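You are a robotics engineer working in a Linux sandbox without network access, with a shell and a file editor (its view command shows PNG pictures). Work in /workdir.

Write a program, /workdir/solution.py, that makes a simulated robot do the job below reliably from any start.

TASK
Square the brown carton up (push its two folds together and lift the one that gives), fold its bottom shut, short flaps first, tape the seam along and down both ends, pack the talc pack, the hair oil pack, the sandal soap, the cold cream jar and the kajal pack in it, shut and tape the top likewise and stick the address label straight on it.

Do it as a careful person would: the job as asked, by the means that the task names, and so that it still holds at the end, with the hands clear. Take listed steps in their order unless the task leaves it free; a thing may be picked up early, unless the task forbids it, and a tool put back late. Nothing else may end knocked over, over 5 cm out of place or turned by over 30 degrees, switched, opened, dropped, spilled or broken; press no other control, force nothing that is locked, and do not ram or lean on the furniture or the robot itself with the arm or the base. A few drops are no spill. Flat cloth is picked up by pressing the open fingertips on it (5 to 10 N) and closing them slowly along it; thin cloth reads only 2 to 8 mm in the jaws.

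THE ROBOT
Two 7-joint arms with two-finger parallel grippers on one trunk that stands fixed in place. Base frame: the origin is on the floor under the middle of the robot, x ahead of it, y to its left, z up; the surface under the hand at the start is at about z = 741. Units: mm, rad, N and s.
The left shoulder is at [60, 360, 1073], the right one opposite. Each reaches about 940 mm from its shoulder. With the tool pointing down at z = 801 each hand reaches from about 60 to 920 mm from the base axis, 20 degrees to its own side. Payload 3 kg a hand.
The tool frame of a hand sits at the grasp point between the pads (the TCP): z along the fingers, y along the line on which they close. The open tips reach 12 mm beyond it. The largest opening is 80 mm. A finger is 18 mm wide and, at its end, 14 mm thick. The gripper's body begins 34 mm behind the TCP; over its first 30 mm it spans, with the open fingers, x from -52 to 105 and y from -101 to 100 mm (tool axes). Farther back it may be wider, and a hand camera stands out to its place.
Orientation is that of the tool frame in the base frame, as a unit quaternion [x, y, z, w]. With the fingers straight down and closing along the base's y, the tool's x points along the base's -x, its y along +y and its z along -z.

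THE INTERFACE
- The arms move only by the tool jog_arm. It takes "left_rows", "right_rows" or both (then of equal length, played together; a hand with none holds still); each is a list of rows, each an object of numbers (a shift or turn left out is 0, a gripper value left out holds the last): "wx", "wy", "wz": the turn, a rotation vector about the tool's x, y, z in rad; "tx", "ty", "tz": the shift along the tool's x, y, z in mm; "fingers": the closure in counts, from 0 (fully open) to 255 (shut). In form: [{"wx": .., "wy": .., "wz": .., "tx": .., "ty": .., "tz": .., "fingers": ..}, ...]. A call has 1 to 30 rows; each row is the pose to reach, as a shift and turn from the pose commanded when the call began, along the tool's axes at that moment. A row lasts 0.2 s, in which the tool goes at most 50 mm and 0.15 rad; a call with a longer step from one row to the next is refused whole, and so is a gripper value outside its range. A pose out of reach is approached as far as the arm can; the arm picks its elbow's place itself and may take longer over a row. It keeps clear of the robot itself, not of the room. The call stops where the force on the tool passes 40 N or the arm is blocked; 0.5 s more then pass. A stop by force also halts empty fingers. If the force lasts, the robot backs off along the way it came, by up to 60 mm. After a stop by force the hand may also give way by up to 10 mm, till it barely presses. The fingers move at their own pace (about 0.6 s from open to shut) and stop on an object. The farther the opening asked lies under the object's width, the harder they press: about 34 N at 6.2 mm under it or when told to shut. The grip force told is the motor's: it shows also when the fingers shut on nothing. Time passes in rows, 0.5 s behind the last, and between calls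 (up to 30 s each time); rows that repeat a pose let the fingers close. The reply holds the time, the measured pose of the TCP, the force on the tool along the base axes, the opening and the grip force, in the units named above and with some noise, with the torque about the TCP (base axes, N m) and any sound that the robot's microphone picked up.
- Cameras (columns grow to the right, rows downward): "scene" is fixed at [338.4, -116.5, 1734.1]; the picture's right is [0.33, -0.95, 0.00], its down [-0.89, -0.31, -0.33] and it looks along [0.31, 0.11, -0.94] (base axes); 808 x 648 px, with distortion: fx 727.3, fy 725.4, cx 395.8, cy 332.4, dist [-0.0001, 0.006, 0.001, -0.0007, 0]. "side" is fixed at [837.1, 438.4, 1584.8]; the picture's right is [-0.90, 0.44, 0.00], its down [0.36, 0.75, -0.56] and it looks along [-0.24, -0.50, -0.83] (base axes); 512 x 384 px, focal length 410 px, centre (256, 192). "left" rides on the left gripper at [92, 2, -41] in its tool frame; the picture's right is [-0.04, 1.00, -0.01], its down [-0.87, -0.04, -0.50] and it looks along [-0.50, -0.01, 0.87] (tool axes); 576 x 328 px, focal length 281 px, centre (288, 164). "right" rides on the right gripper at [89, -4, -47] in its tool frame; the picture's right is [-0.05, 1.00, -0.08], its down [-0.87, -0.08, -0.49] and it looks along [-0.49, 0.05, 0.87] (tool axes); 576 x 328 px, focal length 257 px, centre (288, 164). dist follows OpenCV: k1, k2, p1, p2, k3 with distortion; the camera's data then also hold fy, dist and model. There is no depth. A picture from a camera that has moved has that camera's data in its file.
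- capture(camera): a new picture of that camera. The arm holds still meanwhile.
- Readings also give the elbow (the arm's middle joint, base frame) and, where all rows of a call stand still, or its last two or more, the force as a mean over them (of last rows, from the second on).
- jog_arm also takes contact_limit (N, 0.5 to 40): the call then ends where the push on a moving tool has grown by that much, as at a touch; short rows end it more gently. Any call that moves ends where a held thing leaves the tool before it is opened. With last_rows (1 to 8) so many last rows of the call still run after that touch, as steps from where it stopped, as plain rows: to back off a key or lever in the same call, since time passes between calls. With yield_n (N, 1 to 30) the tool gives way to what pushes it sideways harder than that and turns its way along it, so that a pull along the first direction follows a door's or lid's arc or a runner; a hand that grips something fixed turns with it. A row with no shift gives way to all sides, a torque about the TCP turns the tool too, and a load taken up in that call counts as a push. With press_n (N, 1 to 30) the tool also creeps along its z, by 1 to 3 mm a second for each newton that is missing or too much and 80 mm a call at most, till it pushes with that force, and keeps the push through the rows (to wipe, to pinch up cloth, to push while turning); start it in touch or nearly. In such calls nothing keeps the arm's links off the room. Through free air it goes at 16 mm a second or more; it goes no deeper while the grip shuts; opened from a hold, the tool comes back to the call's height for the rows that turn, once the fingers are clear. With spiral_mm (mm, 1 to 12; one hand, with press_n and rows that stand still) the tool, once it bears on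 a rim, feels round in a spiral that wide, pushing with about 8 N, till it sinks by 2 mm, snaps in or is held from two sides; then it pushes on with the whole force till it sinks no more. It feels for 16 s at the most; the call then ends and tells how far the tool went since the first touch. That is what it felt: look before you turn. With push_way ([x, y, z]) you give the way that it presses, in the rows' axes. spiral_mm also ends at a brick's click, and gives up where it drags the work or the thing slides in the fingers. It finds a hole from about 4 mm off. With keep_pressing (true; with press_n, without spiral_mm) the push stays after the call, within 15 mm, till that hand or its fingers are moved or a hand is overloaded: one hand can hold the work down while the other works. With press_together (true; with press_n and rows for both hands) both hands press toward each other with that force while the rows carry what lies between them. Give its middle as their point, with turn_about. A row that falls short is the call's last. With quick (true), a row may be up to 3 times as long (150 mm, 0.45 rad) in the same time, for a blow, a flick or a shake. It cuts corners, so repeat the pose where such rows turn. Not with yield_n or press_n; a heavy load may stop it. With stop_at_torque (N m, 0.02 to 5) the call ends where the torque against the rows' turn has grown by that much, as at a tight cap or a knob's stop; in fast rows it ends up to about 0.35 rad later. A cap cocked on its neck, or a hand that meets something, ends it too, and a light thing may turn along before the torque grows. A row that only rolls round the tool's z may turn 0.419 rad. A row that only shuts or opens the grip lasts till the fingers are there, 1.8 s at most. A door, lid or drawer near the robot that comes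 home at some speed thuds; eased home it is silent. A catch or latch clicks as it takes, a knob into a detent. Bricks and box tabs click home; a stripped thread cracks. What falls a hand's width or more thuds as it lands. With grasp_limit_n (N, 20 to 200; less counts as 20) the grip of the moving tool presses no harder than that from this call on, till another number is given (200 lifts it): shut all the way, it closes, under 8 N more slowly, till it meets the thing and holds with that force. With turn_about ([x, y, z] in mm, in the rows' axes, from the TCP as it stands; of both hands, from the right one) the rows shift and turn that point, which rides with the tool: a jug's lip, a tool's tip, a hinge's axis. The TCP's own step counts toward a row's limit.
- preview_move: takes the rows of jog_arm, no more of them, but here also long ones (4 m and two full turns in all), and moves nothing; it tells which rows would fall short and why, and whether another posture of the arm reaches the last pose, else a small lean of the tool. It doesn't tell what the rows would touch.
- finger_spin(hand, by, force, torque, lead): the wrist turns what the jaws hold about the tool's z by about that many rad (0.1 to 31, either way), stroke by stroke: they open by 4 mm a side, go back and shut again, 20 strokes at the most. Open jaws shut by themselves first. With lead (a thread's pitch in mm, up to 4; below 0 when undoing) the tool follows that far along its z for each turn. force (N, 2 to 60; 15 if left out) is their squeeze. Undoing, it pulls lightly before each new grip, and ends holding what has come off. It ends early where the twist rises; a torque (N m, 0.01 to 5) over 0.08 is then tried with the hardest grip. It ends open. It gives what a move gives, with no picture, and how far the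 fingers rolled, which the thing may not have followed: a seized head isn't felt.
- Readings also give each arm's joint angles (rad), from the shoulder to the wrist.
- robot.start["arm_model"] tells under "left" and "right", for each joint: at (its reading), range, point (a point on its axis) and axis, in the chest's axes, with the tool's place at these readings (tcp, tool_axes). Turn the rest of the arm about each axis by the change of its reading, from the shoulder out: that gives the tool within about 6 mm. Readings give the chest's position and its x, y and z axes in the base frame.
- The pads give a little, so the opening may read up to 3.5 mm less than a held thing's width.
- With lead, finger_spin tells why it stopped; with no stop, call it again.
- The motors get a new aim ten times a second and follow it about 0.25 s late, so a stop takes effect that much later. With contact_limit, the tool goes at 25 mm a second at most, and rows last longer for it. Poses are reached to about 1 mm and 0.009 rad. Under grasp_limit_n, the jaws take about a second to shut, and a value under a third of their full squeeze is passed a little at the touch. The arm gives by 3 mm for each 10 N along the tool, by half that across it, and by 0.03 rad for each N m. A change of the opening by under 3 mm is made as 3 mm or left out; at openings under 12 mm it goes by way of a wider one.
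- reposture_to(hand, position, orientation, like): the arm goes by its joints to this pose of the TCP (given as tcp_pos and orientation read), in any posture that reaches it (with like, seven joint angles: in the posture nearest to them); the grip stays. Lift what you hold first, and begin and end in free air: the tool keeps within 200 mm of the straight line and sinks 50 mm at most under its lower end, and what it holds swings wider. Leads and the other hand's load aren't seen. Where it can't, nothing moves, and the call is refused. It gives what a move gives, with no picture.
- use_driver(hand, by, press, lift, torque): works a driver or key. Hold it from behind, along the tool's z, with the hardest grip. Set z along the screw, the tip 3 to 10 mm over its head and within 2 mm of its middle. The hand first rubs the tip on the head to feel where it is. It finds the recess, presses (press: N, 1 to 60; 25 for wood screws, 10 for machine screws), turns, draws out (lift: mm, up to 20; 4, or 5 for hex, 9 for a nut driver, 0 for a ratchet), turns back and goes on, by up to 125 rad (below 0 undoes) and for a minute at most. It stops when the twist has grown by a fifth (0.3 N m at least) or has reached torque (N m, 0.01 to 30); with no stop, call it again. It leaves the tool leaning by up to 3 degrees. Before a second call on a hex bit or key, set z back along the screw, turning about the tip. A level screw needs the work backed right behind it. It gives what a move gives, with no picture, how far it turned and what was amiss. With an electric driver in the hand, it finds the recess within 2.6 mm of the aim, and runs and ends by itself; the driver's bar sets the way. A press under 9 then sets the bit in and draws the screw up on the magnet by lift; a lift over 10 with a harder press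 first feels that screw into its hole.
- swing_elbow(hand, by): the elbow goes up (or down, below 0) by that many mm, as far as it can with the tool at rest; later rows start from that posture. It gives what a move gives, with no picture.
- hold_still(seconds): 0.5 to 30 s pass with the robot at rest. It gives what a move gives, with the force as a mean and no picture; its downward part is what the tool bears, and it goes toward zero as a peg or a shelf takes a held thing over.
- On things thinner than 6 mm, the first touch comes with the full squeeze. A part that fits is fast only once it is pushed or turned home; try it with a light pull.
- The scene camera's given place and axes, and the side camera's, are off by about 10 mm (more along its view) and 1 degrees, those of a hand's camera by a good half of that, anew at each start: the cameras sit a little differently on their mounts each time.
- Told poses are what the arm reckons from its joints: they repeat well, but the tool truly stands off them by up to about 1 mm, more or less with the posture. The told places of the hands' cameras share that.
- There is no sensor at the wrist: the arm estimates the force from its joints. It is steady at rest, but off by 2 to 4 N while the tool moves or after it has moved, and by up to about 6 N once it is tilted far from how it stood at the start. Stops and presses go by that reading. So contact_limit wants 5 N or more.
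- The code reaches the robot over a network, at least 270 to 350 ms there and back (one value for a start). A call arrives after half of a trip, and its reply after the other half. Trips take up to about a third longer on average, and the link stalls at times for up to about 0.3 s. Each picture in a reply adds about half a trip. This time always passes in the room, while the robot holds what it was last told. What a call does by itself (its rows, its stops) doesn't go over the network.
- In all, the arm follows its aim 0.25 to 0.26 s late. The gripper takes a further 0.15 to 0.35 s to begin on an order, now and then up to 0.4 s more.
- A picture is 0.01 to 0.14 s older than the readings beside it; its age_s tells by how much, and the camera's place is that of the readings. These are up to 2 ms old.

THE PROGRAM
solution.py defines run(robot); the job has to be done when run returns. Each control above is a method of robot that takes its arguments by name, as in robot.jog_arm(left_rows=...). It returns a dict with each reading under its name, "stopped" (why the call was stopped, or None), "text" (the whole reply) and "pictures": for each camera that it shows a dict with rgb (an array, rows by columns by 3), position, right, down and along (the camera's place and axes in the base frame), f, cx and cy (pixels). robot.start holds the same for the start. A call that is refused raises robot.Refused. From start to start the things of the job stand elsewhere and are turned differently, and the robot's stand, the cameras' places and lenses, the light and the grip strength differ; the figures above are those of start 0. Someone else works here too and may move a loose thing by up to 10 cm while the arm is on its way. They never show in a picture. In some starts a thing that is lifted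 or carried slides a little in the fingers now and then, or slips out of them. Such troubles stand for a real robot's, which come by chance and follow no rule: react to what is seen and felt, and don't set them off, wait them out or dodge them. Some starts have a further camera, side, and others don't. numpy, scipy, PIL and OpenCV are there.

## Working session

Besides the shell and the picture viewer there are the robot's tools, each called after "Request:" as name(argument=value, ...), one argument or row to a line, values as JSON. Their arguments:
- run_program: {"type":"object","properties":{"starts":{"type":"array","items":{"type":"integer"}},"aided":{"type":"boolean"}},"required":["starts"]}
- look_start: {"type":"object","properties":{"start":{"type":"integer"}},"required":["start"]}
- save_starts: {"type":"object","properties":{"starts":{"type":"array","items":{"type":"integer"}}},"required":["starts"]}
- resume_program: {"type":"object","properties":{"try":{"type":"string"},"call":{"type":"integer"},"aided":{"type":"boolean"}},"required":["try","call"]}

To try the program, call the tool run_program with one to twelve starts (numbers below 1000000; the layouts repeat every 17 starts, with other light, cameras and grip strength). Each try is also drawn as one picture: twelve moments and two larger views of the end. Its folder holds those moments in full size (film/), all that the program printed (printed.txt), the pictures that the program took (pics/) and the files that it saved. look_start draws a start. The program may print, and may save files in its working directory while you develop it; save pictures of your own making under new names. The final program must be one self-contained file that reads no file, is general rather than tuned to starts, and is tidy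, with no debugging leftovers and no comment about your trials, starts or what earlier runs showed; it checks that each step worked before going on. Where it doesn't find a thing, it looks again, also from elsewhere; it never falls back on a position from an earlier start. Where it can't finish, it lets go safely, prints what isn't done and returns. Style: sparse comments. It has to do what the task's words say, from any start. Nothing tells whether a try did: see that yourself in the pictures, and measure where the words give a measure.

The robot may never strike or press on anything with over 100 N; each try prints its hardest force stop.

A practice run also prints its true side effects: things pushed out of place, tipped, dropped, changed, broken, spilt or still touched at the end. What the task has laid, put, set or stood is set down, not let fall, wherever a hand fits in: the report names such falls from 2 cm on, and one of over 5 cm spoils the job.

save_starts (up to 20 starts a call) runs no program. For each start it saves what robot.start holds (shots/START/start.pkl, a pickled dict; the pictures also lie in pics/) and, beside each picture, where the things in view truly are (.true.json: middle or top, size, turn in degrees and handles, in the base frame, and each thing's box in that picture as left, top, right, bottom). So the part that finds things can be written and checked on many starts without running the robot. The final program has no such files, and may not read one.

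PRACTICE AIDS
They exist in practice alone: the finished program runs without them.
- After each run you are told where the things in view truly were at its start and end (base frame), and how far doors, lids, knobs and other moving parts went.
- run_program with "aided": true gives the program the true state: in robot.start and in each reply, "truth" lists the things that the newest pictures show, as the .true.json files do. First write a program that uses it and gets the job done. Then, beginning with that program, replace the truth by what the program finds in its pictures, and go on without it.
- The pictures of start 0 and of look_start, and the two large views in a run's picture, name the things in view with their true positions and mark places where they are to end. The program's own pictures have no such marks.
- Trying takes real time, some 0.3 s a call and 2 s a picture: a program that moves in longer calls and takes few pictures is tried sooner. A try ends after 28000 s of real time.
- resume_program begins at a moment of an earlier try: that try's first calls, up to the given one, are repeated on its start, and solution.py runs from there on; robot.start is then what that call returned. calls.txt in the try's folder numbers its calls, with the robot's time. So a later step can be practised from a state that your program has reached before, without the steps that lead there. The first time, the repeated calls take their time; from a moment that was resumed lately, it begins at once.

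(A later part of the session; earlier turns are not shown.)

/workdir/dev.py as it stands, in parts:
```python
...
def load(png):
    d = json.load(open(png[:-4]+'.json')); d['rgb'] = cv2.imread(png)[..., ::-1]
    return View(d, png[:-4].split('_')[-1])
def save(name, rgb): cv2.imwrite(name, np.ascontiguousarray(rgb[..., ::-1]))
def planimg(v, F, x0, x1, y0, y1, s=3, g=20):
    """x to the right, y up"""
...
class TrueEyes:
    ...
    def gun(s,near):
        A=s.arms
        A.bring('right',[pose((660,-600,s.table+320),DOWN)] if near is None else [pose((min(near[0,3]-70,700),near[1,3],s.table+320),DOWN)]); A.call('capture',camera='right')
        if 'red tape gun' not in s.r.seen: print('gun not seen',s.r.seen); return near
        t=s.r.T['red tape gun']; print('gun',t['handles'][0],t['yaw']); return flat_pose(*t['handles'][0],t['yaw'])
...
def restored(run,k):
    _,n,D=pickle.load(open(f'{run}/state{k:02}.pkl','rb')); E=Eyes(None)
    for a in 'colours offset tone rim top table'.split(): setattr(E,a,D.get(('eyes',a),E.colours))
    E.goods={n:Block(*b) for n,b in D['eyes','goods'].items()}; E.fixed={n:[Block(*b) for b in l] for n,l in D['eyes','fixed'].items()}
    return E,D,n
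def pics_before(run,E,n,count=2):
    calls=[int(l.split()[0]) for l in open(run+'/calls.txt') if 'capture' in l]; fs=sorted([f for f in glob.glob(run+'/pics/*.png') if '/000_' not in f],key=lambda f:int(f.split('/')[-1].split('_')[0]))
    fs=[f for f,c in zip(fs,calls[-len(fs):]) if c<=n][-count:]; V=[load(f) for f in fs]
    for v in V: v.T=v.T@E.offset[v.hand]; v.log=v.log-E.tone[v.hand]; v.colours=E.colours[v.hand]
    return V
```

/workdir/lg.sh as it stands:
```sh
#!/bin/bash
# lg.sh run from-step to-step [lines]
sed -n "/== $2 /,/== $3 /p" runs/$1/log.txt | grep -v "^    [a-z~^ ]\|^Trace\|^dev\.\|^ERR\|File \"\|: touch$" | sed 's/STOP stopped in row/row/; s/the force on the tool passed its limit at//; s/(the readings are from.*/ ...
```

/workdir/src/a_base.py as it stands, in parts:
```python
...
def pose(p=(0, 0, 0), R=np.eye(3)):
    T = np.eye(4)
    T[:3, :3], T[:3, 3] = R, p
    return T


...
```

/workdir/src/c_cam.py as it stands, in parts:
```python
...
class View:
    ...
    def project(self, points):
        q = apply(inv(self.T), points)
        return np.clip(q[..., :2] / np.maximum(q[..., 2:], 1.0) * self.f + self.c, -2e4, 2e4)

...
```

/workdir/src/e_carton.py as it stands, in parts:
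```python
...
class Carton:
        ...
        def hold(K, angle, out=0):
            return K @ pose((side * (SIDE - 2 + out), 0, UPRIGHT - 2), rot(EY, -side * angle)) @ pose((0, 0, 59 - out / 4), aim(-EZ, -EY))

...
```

```bash
cd /workdir
W=230 ./lg.sh 090_start191 12 13 24; echo; W=330 ./lg.sh 090_start198 5 6 40 | grep -v "slid gun .\{0,60\}$"
```

```text
== 12 pack the sandal soap [360] 823s real 765
 widen False
 [371] see sandal soap 595 197 97 [73 47 27] q100 e(1.0 -0.4 0.2)
 [387] see sandal soap 599 199 25 [72 47 27] q100 e(-0.1 -0.7 0.3)
 [393] slid sandal soap [-105.1 -26. 269.8] 0.0
 [393] 900.0 jog_arm R [ 613.5 -102.2 1050.6] F[-0.4 -1.1 -1.6] w29.3 STOP heard: thud | stopped in row 13 (right hand): the held thing left the tool
 !! job:151 job:100 goods:219 arms:159 arms:68 arms:37
Trying to pack the sandal soap: what the right hand held has slipped out.
== 12 pack the sandal soap [395] 905s real 820
 [396] 912.2 jog_arm R [ 656.8 -286.1 938.2] F[ 0.6 -0.7 -1.1] w0.0 right hand out of reach, approached as far as the arm can: row 22 (row 22: joint 7 at its end (1 is at the shoulder); short by 18.0 mm and 0.157 rad)
 !! job:151 job:99 goods:236 arms:117
Trying to pack the sandal soap: a move was stopped: out of reach.
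 [398] 915.1 jog_arm R [ 650.8 -288.1 953.8] F[-0.9 0. -2.1] w29.9 right hand out of reach, approached as far as the arm can: row 2 (row 2: joint 7 at its end (1 is at the shoulder); short by 4.0 mm and 0.0 rad)
 [399] 916.1 jog_arm R [ 649.4 -288. 959.6] F[-0.1 -0.3 -2.3] w29.9 right hand out of reach, approached as far as the arm can: row 1 (row 1: joint 7 at its end (1 is at the shoulder); short by 26.0 mm and 0.0 rad)
== 12 pack the sandal soap [401] 922s real 829
 [402] 927.4 jog_arm R [ 656.5 -288.5 939.9] F[-0.8 -1.3 -0.2] w0.0 right hand out of reach, approached as far as the arm can: row 21 (row 21: joint 7 at its end (1 is at the shoulder); short by 3.0 mm and 0.035 rad)
 !! job:151 job:99 goods:236 arms:117
Trying to pack the sandal soap: a move was stopped: out of reach.
 [404] 930.0 jog_arm R [ 651.7 -288. 951. ] F[-0.5 -0.5 -1.4] w29.9 right hand out of reach, approached as far as the arm can: row 2 (row 2: joint 7 at its end (1 is at the shoulder); short by 8.0 mm and 0.0 rad)
 [405] 931.1 jog_arm R [ 651.6 -286.4 956.7] F[ 0.3 -0.2 -2.4] w29.9 right hand out of reach, approached as far as the arm can: row 1 (row 1: joint 7 at its end (1 is at the shoulder); short by 28.0 mm and 0.0 rad)
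== 12 pack the sandal soap [407] 937s real 838
 [408] 942.3 jog_arm R [ 656.3 -288.2 940.1] F[ 1.1 -1.2 -1.2] w0.0 right hand out of reach, approached as far as the arm can: row 21 (row 21: joint 7 at its end (1 is at the shoulder); short by 3.0 mm and 0.035 rad)
 !! job:151 job:99 goods:236 arms:117
Trying to pack the sandal soap: a move was stopped: out of reach.

== 5 tape the bottom [133] 327s real 290
 [147] see carton 645 -281 52 [174 -1 44 87 44 88] q96 e(-0.2 0.4 -0.0) a90 bb44 fb45 lb87 rb87
 [149] see tape gun 650 -691 5 [0] q90 e(1.0 -1.3 0.5)
 hold 17 [-2.6 6. 25.6]
 -105:4:3 -86:4:4 -67:4:5 -48:4:6 hold 20 [-0.1 1.4 23.2]
 -29:4:7 -10:4:8 10:4:9 29:4:10 48:4:11 67:4:12 86:4:13 105:4:14 (-1 33) (0 32) (1 33) (2 28) (3 35) (4 52) -11:4:15 -27:4:16 (4 58) -42:4:17 cut 34 cut 39 cut 44 [221] 484.5 jog_arm R [ 474. -146.3 1023.1] F[-1.2 2.6 -2.6] w22.1 heard: snap
 !! job:72
Trying to tape the bottom: the tape isn't down all along.
== 5 tape the bottom [237] 526s real 546
 [241] see carton 644 -281 52 [174 0 83 87 80 89] q94 e(-0.1 0.7 -0.3) a90 
 [243] see tape gun 651 -693 6 [0] q88 e(1.4 -0.7 -0.1)
 [248] 551.3 jog_arm R [ 652.1 -551.6 848.8] F[-0.9 0.4 0.4] w0.0 row 13 (right hand): the held thing left the tool
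 !! job:70 tape:66 arms:115 arms:68 arms:37
Trying to tape the bottom: what the right hand held has slipped out.
== 5 tape the bottom [253] 564s real 572
 [257] see carton 643 -281 51 [174 0 84 86 83 89] q95 e(-0.5 1.5 -0.3) a90 
 [259] see tape gun 586 -550 346 [0] q90 e(1.2 -1.5 -0.2)
 hold 20 [ 0.1 3.8 27.1]
 (2 -10) -43:2:17 -28:2:17 (2 -4) -11:2:17 -105:4:17 -86:4:17 -67:4:17 -48:4:17 hold 20 [-1.8 3. 24. ]
 [320] 699.0 jog_arm R [ 527.6 -335.2 1137.5] F[ 2.4 3. -2.4] w22.1 heard: snap
 [333] see carton 656 -221 67 [174 0 88 89 87 90] q83 e(-0.8 0.2 0.1) a90 
== 6 turn the carton over [333] 726s real 770
```

```bash
cd /workdir && sed -n "/== 5 /,/== 6 /p" runs/090_start198/log.txt | sed 's/red tape gun//; s/  */ /g' | grep -v "see \|==" | cut -c1-420 | head -40; echo; for r in 187 189 191 192 195 196 201 202 203; do echo $r $(tr '\n' ' ' < runs/090_start$r/log.txt | grep -oE " (-43|-11|-105|105|-42):-?[0-9]+:[0-9]+|slid red tape gun \[[^]]*\] [0-9.]+" | sed 's/slid.*\] /g/' | uniq -w1 -c >/dev/null; tr '\n' ' ' < runs/090_start$r/log.txt | grep -oE " (-43|-11|-105|105|-42):-?[0-9]+:[0-9]+" | cut -d: -f2) g$(grep -o "slid red tape gun.*" runs/090_start$r/log.txt | head -1 | awk '{print $NF}'); done
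```

```text
 hold 17 [-2.6 6. 25.6]
 (-3 -15) (-2 -21) (-1 -27) (0 -32) (1 -45) -43:1:1 [178] slid [ 0.4 1.1 0.4 -0.4 -2.9 0.8] 33.9
 -28:11:1 (1 -24) (2 -30) (3 -41) -11:3:2 [189] slid [-0.7 -0.9 -0.4 -0.4 2.4 -0.6] 34.0
 -105:4:3 -86:4:4 -67:4:5 -48:4:6 hold 20 [-0.1 1.4 23.2]
 -29:4:7 -10:4:8 10:4:9 29:4:10 48:4:11 67:4:12 86:4:13 105:4:14 (-1 33) (0 32) (1 33) (2 28) (3 35) (4 52) -11:4:15 -27:4:16 (4 58) -42:4:17 cut 34 cut 39 cut 44 [221] 484.5 jog_arm R [ 474. -146.3 1023.1] F[-1.2 2.6 -2.6] w22.1 heard: snap
 cut 49 [226] slid [-1.6 0.3 18.6 -0.9 0.6 18.6] 33.5
 [228] 507.0 jog_arm R [ 704.3 -686.9 782.1] F[-0.1 2.4 1.6] w21.8 STOP stopped in row 2 (right hand): touch
 !! job:72
Trying to tape the bottom: the tape isn't down all along.
 [248] slid [-28.1 -51.6 56.1 -38.4 -49.8 87.7] 23.3
 [248] 551.3 jog_arm R [ 652.1 -551.6 848.8] F[-0.9 0.4 0.4] w0.0 STOP stopped in row 13 (right hand): the held thing left the tool; the commanded pose is now the measured one
 !! job:70 tape:66 arms:115 arms:68 arms:37
Trying to tape the bottom: what the right hand held has slipped out.
 hold 20 [ 0.1 3.8 27.1]
 (2 -10) -43:2:17 -28:2:17 (2 -4) -11:2:17 -105:4:17 -86:4:17 -67:4:17 -48:4:17 hold 20 [-1.8 3. 24. ]
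 -29:4:17 -10:4:17 10:4:17 29:4:17 48:4:17 67:4:17 86:4:17 105:4:17 [298] slid [ 1.6 2.4 0.7 0.3 -4.2 0.4] 34.2
 (4 -94) -11:4:17 [301] slid [ 0.8 4.6 0.3 -2. -4.7 -1.7] 34.1
 -27:4:17 [302] slid [ 0.9 3.4 0.5 -1.8 -3.8 -0.1] 34.1
 (4 -151) (4 -148) (6 -162) (6 -160) (8 -155) (8 -150) (10 -143) (10 -149) (12 -141) -42:12:17 [311] slid [ 0.8 1.2 -0.2 -1.8 -3. -0.3] 33.9
 cut 34 cut 39 cut 44 [314] slid [ 0.7 2.8 1.3 -1.6 -1.9 -0.9] 34.2
 cut 49 cut 54 cut 59 [317] slid [ 1.6 2.5 0.6 -1.9 -3.1 -1.7] 33.8
 cut 64 cut 69 [319] slid [ -8.8 -18. 1.3 7.2 21. -2.5] 33.5
 [320] 699.0 jog_arm R [ 527.6 -335.2 1137.5] F[ 2.4 3. -2.4] w22.1 heard: snap
 [325] slid [ 0.4 0.9 -4. 0.3 0.3 5. ] 33.4

187 -2 0 3 3 4 4 0 0 3 3 5 5 g
189 -3 -1 2 2 5 5 -1 0 4 4 3 4 g
191 0 0 1 2 5 5 g
192 -3 0 -1 3 3 3 -3 -2 3 3 4 4 g37.6
195 0 0 3 3 3 3 1 1 3 3 3 3 g33.5
196 1 2 2 2 5 6 0 1 2 2 4 4 g30.2
201 1 1 5 5 3 4 1 2 4 4 3 3 g30.3
202 0 0 3 3 4 4 1 2 4 4 3 3 g
203 2 2 5 5 5 5 0 1 4 4 4 5 g
```

```bash
cd /workdir && python3 - <<'E'
from dev import *
ims=[]
fs=['runs/087_start176/pics/'+f+'.png' for f in ('322_left','325_right','384_left','387_right')]
p=sorted(glob.glob('runs/090_start198/pics/*.png'),key=lambda f:int(f.split('/')[-1].split('_')[0]))
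calls=[int(l.split()[0]) for l in open('runs/090_start198/calls.txt') if 'capture' in l]
p=[f for f in p if '/000_' not in f]
fs+=[f for f,c in zip(p,calls) if 237<c<=241 or 326<c<=333]
for f in fs:
    v=load(f); x,y=v.project(np.array([[648,-270,900.]]))[0]; x,y=int(np.clip(x,170,406)),int(np.clip(y,120,208))
    ims.append(cv2.resize(v.rgb[y-120:y+120,x-170:x+170],None,fx=1.2,fy=1.2))
save('v/a.png',np.vstack([np.hstack(ims[i:i+4]) for i in (0,4)]))
for r in (187,189,191,192,195,196,198,201,202,203):
    E,D,n=restored(f'runs/090_start{r}',2); print(r,round(E.table,1),D['self','bench'][:2,3],re.findall(r'dz\S+',open(f'runs/090_start{r}/log.txt').read())[:1],end='; ')
E
```

```text
187 742.2 [ 660. -280.] ['dz1.2']; 189 731.7 [ 660. -240.] ['dz1.7']; 191 735.9 [ 660. -280.] ['dz0.9']; 192 736.1 [ 660. -255.] ['dz1.1']; 195 748.7 [ 660. -280.] ['dz0.7']; 196 745.4 [ 660. -280.] ['dz0.4']; 198 734.0 [ 660. -280.] ['dz-0.0']; 201 733.8 [ 660. -280.] ['dz1.8']; 202 747.6 [ 660. -280.] ['dz0.6']; 203 740.4 [ 660. -280.] ['dz1.4']; 
```

View /workdir/v/a.png

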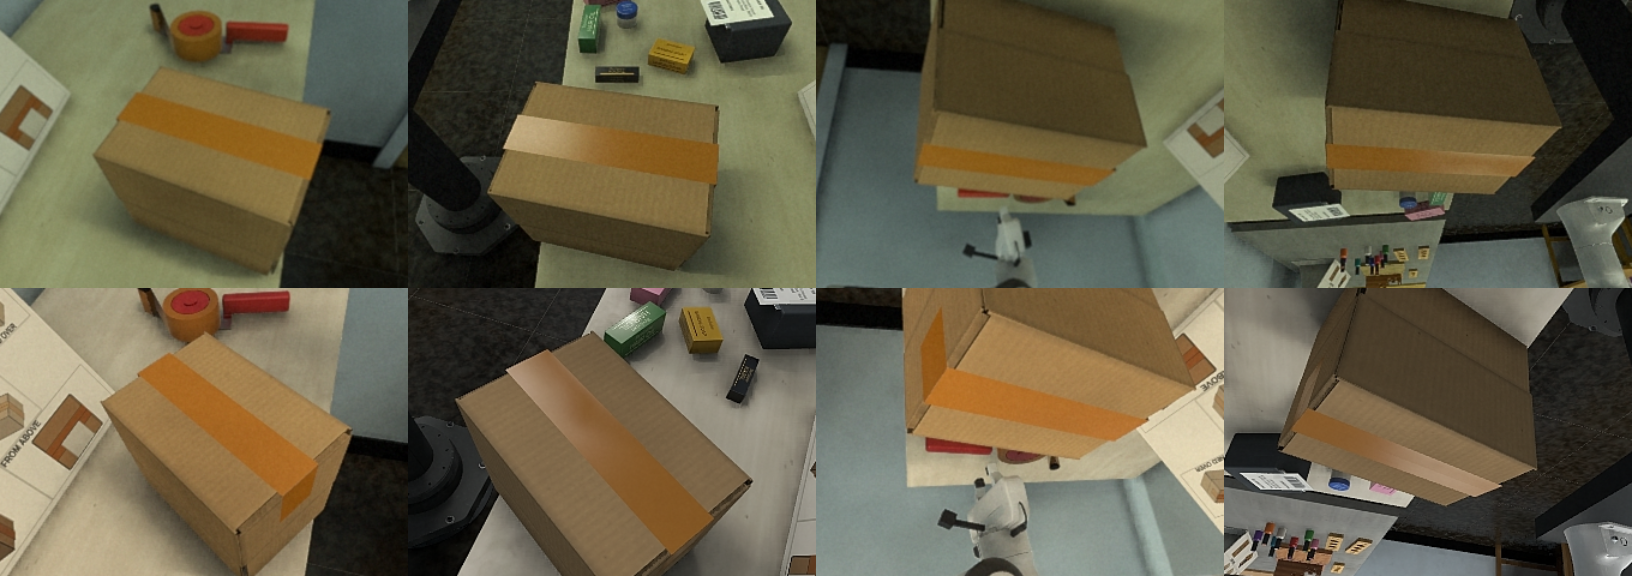

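```bash
cd /workdir && python3 - <<'E'
from dev import *
ims=[]
for r in (198,203):
    run=f'runs/090_start{r}'
    E,D,n=restored(run,9); K=D['carton','K']
    for v,s in zip(pics_before(run,E,n),(1,-1)):
        F=K@pose((0,s*END,0),np.column_stack([-s*EX,EZ,s*EY]))
        ims.append(np.clip(planimg(v,F,-60,60,-5,110,3,20)*1.5,0,255).astype(np.uint8))
save('v/a.png',np.hstack(ims))
E
```

```text
(no output)
```

View /workdir/v/a.png

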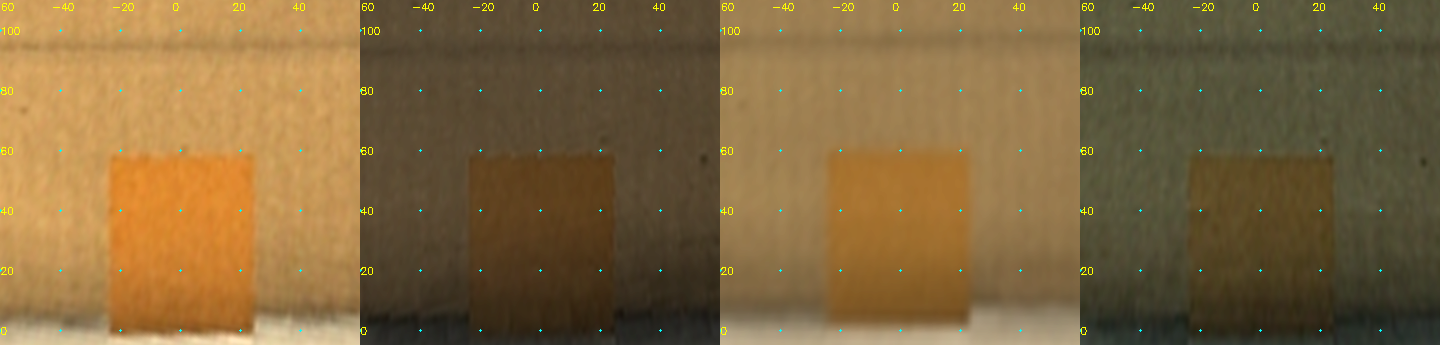

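```bash
cd /workdir && python3 - <<'E'
import glob,re,numpy as np
for f in sorted(glob.glob('runs/090*/log.txt')):
    step=''
    for l in open(f):
        if l.startswith('=='): step=l.split()[1]
        for m in re.finditer(r'\[(\d+)\] slid ([a-z ]+) \[([^]]*)\] ([\d.]+)',l):
            v=np.array(m[3].split(),float)
            if abs(v).max()>(5.5 if 'gun' in m[2] else 0): print(f[14:17],'s'+step,m[1],m[2][:8],v[-3:],m[4])
E
sed -n '224,228p' runs/090_start198/calls.txt | cut -c1-200; sed -n '388,394p' runs/090_start191/calls.txt | cut -c1-200
```

```text
191 s12 393 sandal s [-105.1  -26.   269.8] 0.0
192 s14 465 kajal pa [-0.3  0.3  2.6] 18.4
192 s20 680 red tape [11.2  0.3 19.2] 37.6
195 s1 40 red tape [ 1.1 -0.9 20.6] 33.5
195 s2 63 talc pac [ 0.2 -0.1  7.8] 19.9
195 s10 333 talc pac [-2.6 -0.   5. ] 19.3
195 s12 369 sandal s [-1.5 -0.2  3.9] 19.7
195 s13 404 cold cre [-40.2  -9.6 109.9] 0.2
198 s5 226 red tape [-0.9  0.6 18.6] 33.5
198 s5 248 red tape [-38.4 -49.8  87.7] 23.3
198 s5 319 red tape [ 7.2 21.  -2.5] 33.5
198 s10 435 talc pac [-3.   0.3  7.4] 19.5
201 s11 404 hair oil [-2.  -0.2  3.6] 18.2
203 s10 322 talc pac [-0.6  0.8 -3.1] 19.3
224 494.5 s jog_arm
225 501.5 s jog_arm
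226 504.6 s jog_arm
227 505.7 s jog_arm
228 507.0 s jog_arm
388 886.5 s jog_arm
389 889.2 s jog_arm
390 891.3 s jog_arm
391 892.9 s jog_arm
392 896.4 s jog_arm
393 900.0 s jog_arm
394 904.3 s reposture_to
```

```bash
cd /workdir && cat > exp/seq.py <<'E'
import glob,re,sys,numpy as np
for f in sorted(sum([glob.glob(f'runs/{p}*/log.txt') for p in sys.argv[1:]],[])):
    step='';last={};o=[]
    for l in open(f):
        if l.startswith('=='): step=l.split()[1]
        m=re.search(r'\[(\d+)\] see (talc|hair|sandal|cold|kajal)\D+?(-?\d+) (-?\d+) (-?\d+) .*q(\d+)',l)
        if m:
            p=np.array([int(m[3]),int(m[4])]); n={'talc':'T','hair':'O','sandal':'S','cold':'J','kajal':'K'}[m[2]]
            if int(m[6])<55: o.append(f'{n}{step}?'); continue
            if step!='0': o.append(f'{n}{step}'+(f'({last[n][0]},{last[n][1]}>{p[0]},{p[1]})' if np.hypot(*(p-last[n]))>10 else ''))
            last[n]=p
        if 'drawn' in l: o.append('d')
        if l.startswith('Trying'): o.append('!'+l.split()[-1][:-1])
    print(f[5:8]+f[14:17],' '.join(o))
E
python3 exp/seq.py 082 084_start17[34] 084_start18 090 | cut -c1-330
```

```text
082113 T10 T10(653,193>641,200) O11 S12 d S12(746,90>698,91) S12 J13 J13(760,238>700,179) K14 d K14? K14(826,3>900,-59) !pack !pack !pack !pack
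08213/ K2 K10(746,-16>720,18) T10 d T10(845,-1>737,-1) T10 O11 S12 J13 K14(720,18>580,201) !846.] !846.] !846.] !846.]
08239/ T10 d T10(832,182>863,111) T10 T10(863,111>780,55) O11 O11 S12 J13 J13(554,362>540,317) K14 K14(611,246>622,237) !845.] !845.] !845.] !845.]
084173 K2 T2 d T2(885,-42>762,-42) T2 T10(761,-43>559,201) O11 !hold O11(641,96>666,30) O11 O11 S12 J13 K14(556,-24>558,0)
084174 !one T10 d T10(907,119>835,139) T10 T10(835,139>779,20) !out
084182 T10 T10(668,249>641,241) O11 S12 d S12(910,117>831,39) S12 S12(832,39>780,39) J13 d J13(918,341>905,389) J13 J13(904,389>682,199) K14 K14(756,139>741,118)
084184 O2 T2 T2? T2(871,-23>966,-7) S2 !pack !pack !pack !pack
090187 T10 O11 d O11(850,19>777,-1) O11 S12 J13 K14
090189 T10 d T10(884,200>853,146) T10 T10(855,148>760,81) O11 S12 S12(543,331>540,320) J13 J13(631,383>562,300) K14 d K14(670,252>597,212) K14
090191 T10 d T10(907,119>832,140) T10 T10(832,140>781,21) O11 S12 S12 !out !reach !reach !reach
090192 T10 d T10(831,181>823,151) T10 T10(823,150>781,60) O11 O11 S12 J13 J13(554,363>520,340) K14 K14(611,248>600,238)
090194 !765.] !765.] !765.] !765.]
090195 T2 O2 T10(660,11>680,20) O11(567,-2>559,241) S12 J13 J13(702,192>661,201) !out J13 J13 K14 d K14? K14(803,-15>746,-29) K14
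090196 J2 T2 S2 d S2(868,-15>788,-16) S2 T10(751,16>642,200) O11 S12(787,-19>760,40) J13(756,-88>657,95) K14 K14(730,223>680,196)
090197 !772.] !772.] !772.] !772.]
090198 !along !out T10 T10(653,194>640,200) O11 S12 d S12(746,90>699,90) S12 J13 J13(760,238>700,179) K14 K14? K14(825,3>862,-42) !pack !pack !pack !pack
090201 O2 T2 d T2(871,-23>848,-109) T2 S2 d S2(762,-20>784,-18) S2 d S2(786,-18>773,-6) S2 d S2(772,-7>755,-5) S2 T10(849,-108>642,239) O11(681,-22>640,20) S12(755,-3>779,264) S12(779,264>642,241) J13 K14 d K14(699,150>620,196) K14
090202 K2 O2 T10 d T10(839,-15>759,-62) T10 T10 O11(698,-22>619,180) !hold O11? O11(619,180>665,261) O11 O11(665,262>640,240) S12 S12(735,184>699,181) J13 K14(661,-152>738,57)
090203 T10 d T10(845,102>813,69) T10 T10(813,69>698,-21) O11 O11(723,94>741,79) S12 S12(645,116>641,99) J13 K14(549,136>560,137) K14
```

```bash
cd /workdir && wc -l src/*.py && cat src/f_tape.py
```

```text
   99 src/a_base.py
   88 src/a_kin.py
  175 src/b_arms.py
  207 src/c_cam.py
   52 src/d_shapes.py
  262 src/e_carton.py
  135 src/f_tape.py
  240 src/g_goods.py
  237 src/h_eyes.py
  181 src/i_job.py
 1676 total


# ---------------------------------------------------------------- the tape gun
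# Its frame lies in the middle of the handle, x toward the head, z up as it lies.

HANDLE_Z = 29.0
ROLLER = pose((234, -32, 0))
NOSE = np.vstack([drum(234, -32, 12, (-25, 25)), (236, -39, -HANDLE_Z)])
TAPING_GRIP = pose((53, 0, 0), rot(EY, 9) @ DOWN)
SLIDING_GRIP = pose((53, 0, 0), rot(EY, -6) @ DOWN)
STRIP = 18  # The tape is heard to rip once for each 19 mm.


def gun_blocks(G):
    parts = (((7, 0), (132, 26, 44)), ((133, 26), (110, 110, 60)), ((210, -20), (76, 54, 58)))
    return [Block(G @ pose((*at, -HANDLE_Z)), size) for at, size in parts]


def rearing(G):
    """Stands the gun up with its nose on the table; lifted level, it would pivot between the fingers."""
    reared, way = G @ pose((-60, 0, 0), rot(EY, 50) @ rot(EX, 70) @ TAPING_GRIP[:3, :3]), []
    for s in np.linspace(0, 1, 14):
        T = shifted(blend(G @ TAPING_GRIP, reared, s), 200 * s * (2 - s) * EY)
        lowest = apply(T @ inv(TAPING_GRIP), NOSE)[:, 2].min()
        way.append(shifted(T, (G[2, 3] - HANDLE_Z - lowest + 3 + 8 * s * s) * EZ))
    return way


def rolling(K, y, z, angle):
    """The hand that has the roller there over the seam, with the gun that steep."""
    x = -cos(angle) * EY - sin(angle) * EZ
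    return K @ pose((0, y, z), np.column_stack([x, np.cross(-EX, x), -EX])) @ inv(ROLLER) @ TAPING_GRIP


class Gun:
    def __init__(self, arms, eyes):
        self.arms, self.eyes = arms, eyes
        self.G = self.home = self.roller = None
        self.laid = 0

    def take(self, grip, then):
        arms = self.arms
        self.G = G = self.eyes.gun(self.G)
        arms.bring("right", [G @ grip, then], 50)
        arms.go({"right": shifted(G @ grip, 45 * EZ)})
        arms.go({"right": G @ grip}, step=5, contact_limit=12)
        arms.take("right", 22, 200)

    def lay(self, grip, goal):
        self.arms.set_down("right", goal @ grip, 33)
        self.G, self.eyes.fixed["gun"] = goal, gun_blocks(goal)

    def shift(self, goal):
        self.take(SLIDING_GRIP, goal @ SLIDING_GRIP)
        self.arms.go({"right": [shifted(G @ SLIDING_GRIP, 18 * EZ) for G in (self.G, goal)]}, step=12, turn=0.06)
        self.lay(SLIDING_GRIP, goal)

    def tape(self, K):
        """K lies on the carton's top. The left hand holds the flaps down astride the seam, and later the carton beside it."""
        arms = self.arms
        self.take(TAPING_GRIP, rearing(self.G)[-1])
        park, up = self.G, rearing(self.G)
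        aloft = pose((*up[-1][:2, 3], K[2, 3] + 230), rolling(K, 0, 0, 70)[:3, :3])
        astride = K @ pose((0, 60, 0), rot(EX, 48) @ aim(-EY, -EZ)) @ pose((-9, 0, -12))
        beside = K @ pose((64, 22, 0), rot(EZ, -90) @ rot(EX, 48) @ aim(-EY, -EZ) @ rot(EX, -20)) @ pose((-9, 14, -12))
        arms.go({"right": up + [aloft]}, step=20, turn=0.06)
        arms.bring("left", [astride, beside], 80)
        arms.go({"left": shifted(astride, 75 * EZ)})
        self.hold_down(astride)
        stroke = [rolling(K, *p) for p in ((-140, 45, 120), (-136, -44, 145), (-END, 12, 100), (END, 12, 65), (126, -42, 14))]
        arms.bring("right", stroke, step=25, turn=0.08)
        arms.go({"right": stroke[:2]}, step=20, turn=0.08)
        try:
            self.lay_strip(K, astride, beside)
        finally:
            if "right" in arms.taken:
                y, z, angle = self.roller
                arms.go({"right": [rolling(K, 1.2 * y, z, angle), rolling(K, 1.2 * y, 70, 80)][int(abs(y) < END - 5):]}, step=12, turn=0.08)
                arms.bring("right", [aloft] + up[::-4], step=25, turn=0.08)
                arms.go({"left": shifted(arms.cmd["left"], 80 * EZ)}, step=15)
                arms.go({"right": [shifted(T, 13 * EZ) for T in up[::-1]]}, step=20, turn=0.08)
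                self.lay(TAPING_GRIP, park)

    def hold_down(self, touch):
        arms = self.arms
        free = arms.force("left")[2]
        for depth in range(8, 24, 3):
            arms.go({"left": shifted(touch, -depth * EZ)}, step=6)
            if arms.force("left")[2] - free > 21:
                break
        print("   hold", depth, arms.force("left"))

    def lay_strip(self, K, astride, beside):
        """Up the far end, along the seam and down the near end; then the gun tips onto its blade.
        It points at what it presses, since a push across it pries the fingers open."""
        arms, before = self.arms, self.laid
        lightest = 3.5 if before else -1.0

        def roll(*places):
            arms.heard, self.roller = [], places[-1]
            arms.go({"right": [rolling(K, *p) for p in places]}, step=7, turn=0.06)
            self.laid += arms.heard.count("rip")

        def stick(place, stations, first, depth):
            """Rolls from station to station, pressing deeper wherever no tape is heard to come off."""
            for k, station in enumerate(stations, first):
                enough = min(self.laid, k) + 1
                for trial in np.arange(depth, 12):
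                    roll(place(station, trial)); k in (0, 2, 15, 17) and print(f" ({trial:.0f} {100 * arms.last['right_ft_torque'][0] * K[0, 0] + 100 * arms.last['right_ft_torque'][1] * K[1, 0]:.0f})", end="")
                    if k < before:
                        self.laid = before
                    if self.laid >= enough:
                        depth = trial
                        break
                print(f" {station:.0f}:{trial:.0f}:{self.laid}", end="")
                if self.laid < k:
                    raise Failed("the tape doesn't come off the gun")
            return depth

        def top(y, depth):
            return y, 12 - depth, np.interp(y, (-105, 0, 100), (100, 90, 70))

        seam = np.linspace(-105, 105, 12)
        depth = stick(lambda z, d: (d - 126, z, 145), (-43, -28, -11), 0, lightest - 2)
        roll((depth - 129, -5, 145), (-125, 8, 130), (-120, 13, 115), (-END, 14, 100))
        depth = stick(top, seam[:4], 3, lightest)
        arms.go({"left": [shifted(T, 25 * EZ) for T in (astride, beside)]}, step=20, opening=(80, 0))
        self.hold_down(beside)
        stick(top, seam[4:], 7, depth)
        roll((END, 14, 58), (125, 11, 44), (131, 2, 28), (131, -11, 14))
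        depth = stick(lambda z, d: (126 - d, z, 14), (-11, -27, -42), 15, lightest)
        for angle in range(34, 70, 5):
            roll((126 - depth, -42, angle)); print(" cut", angle, end="")
            if "snap" in arms.heard:
                break
```

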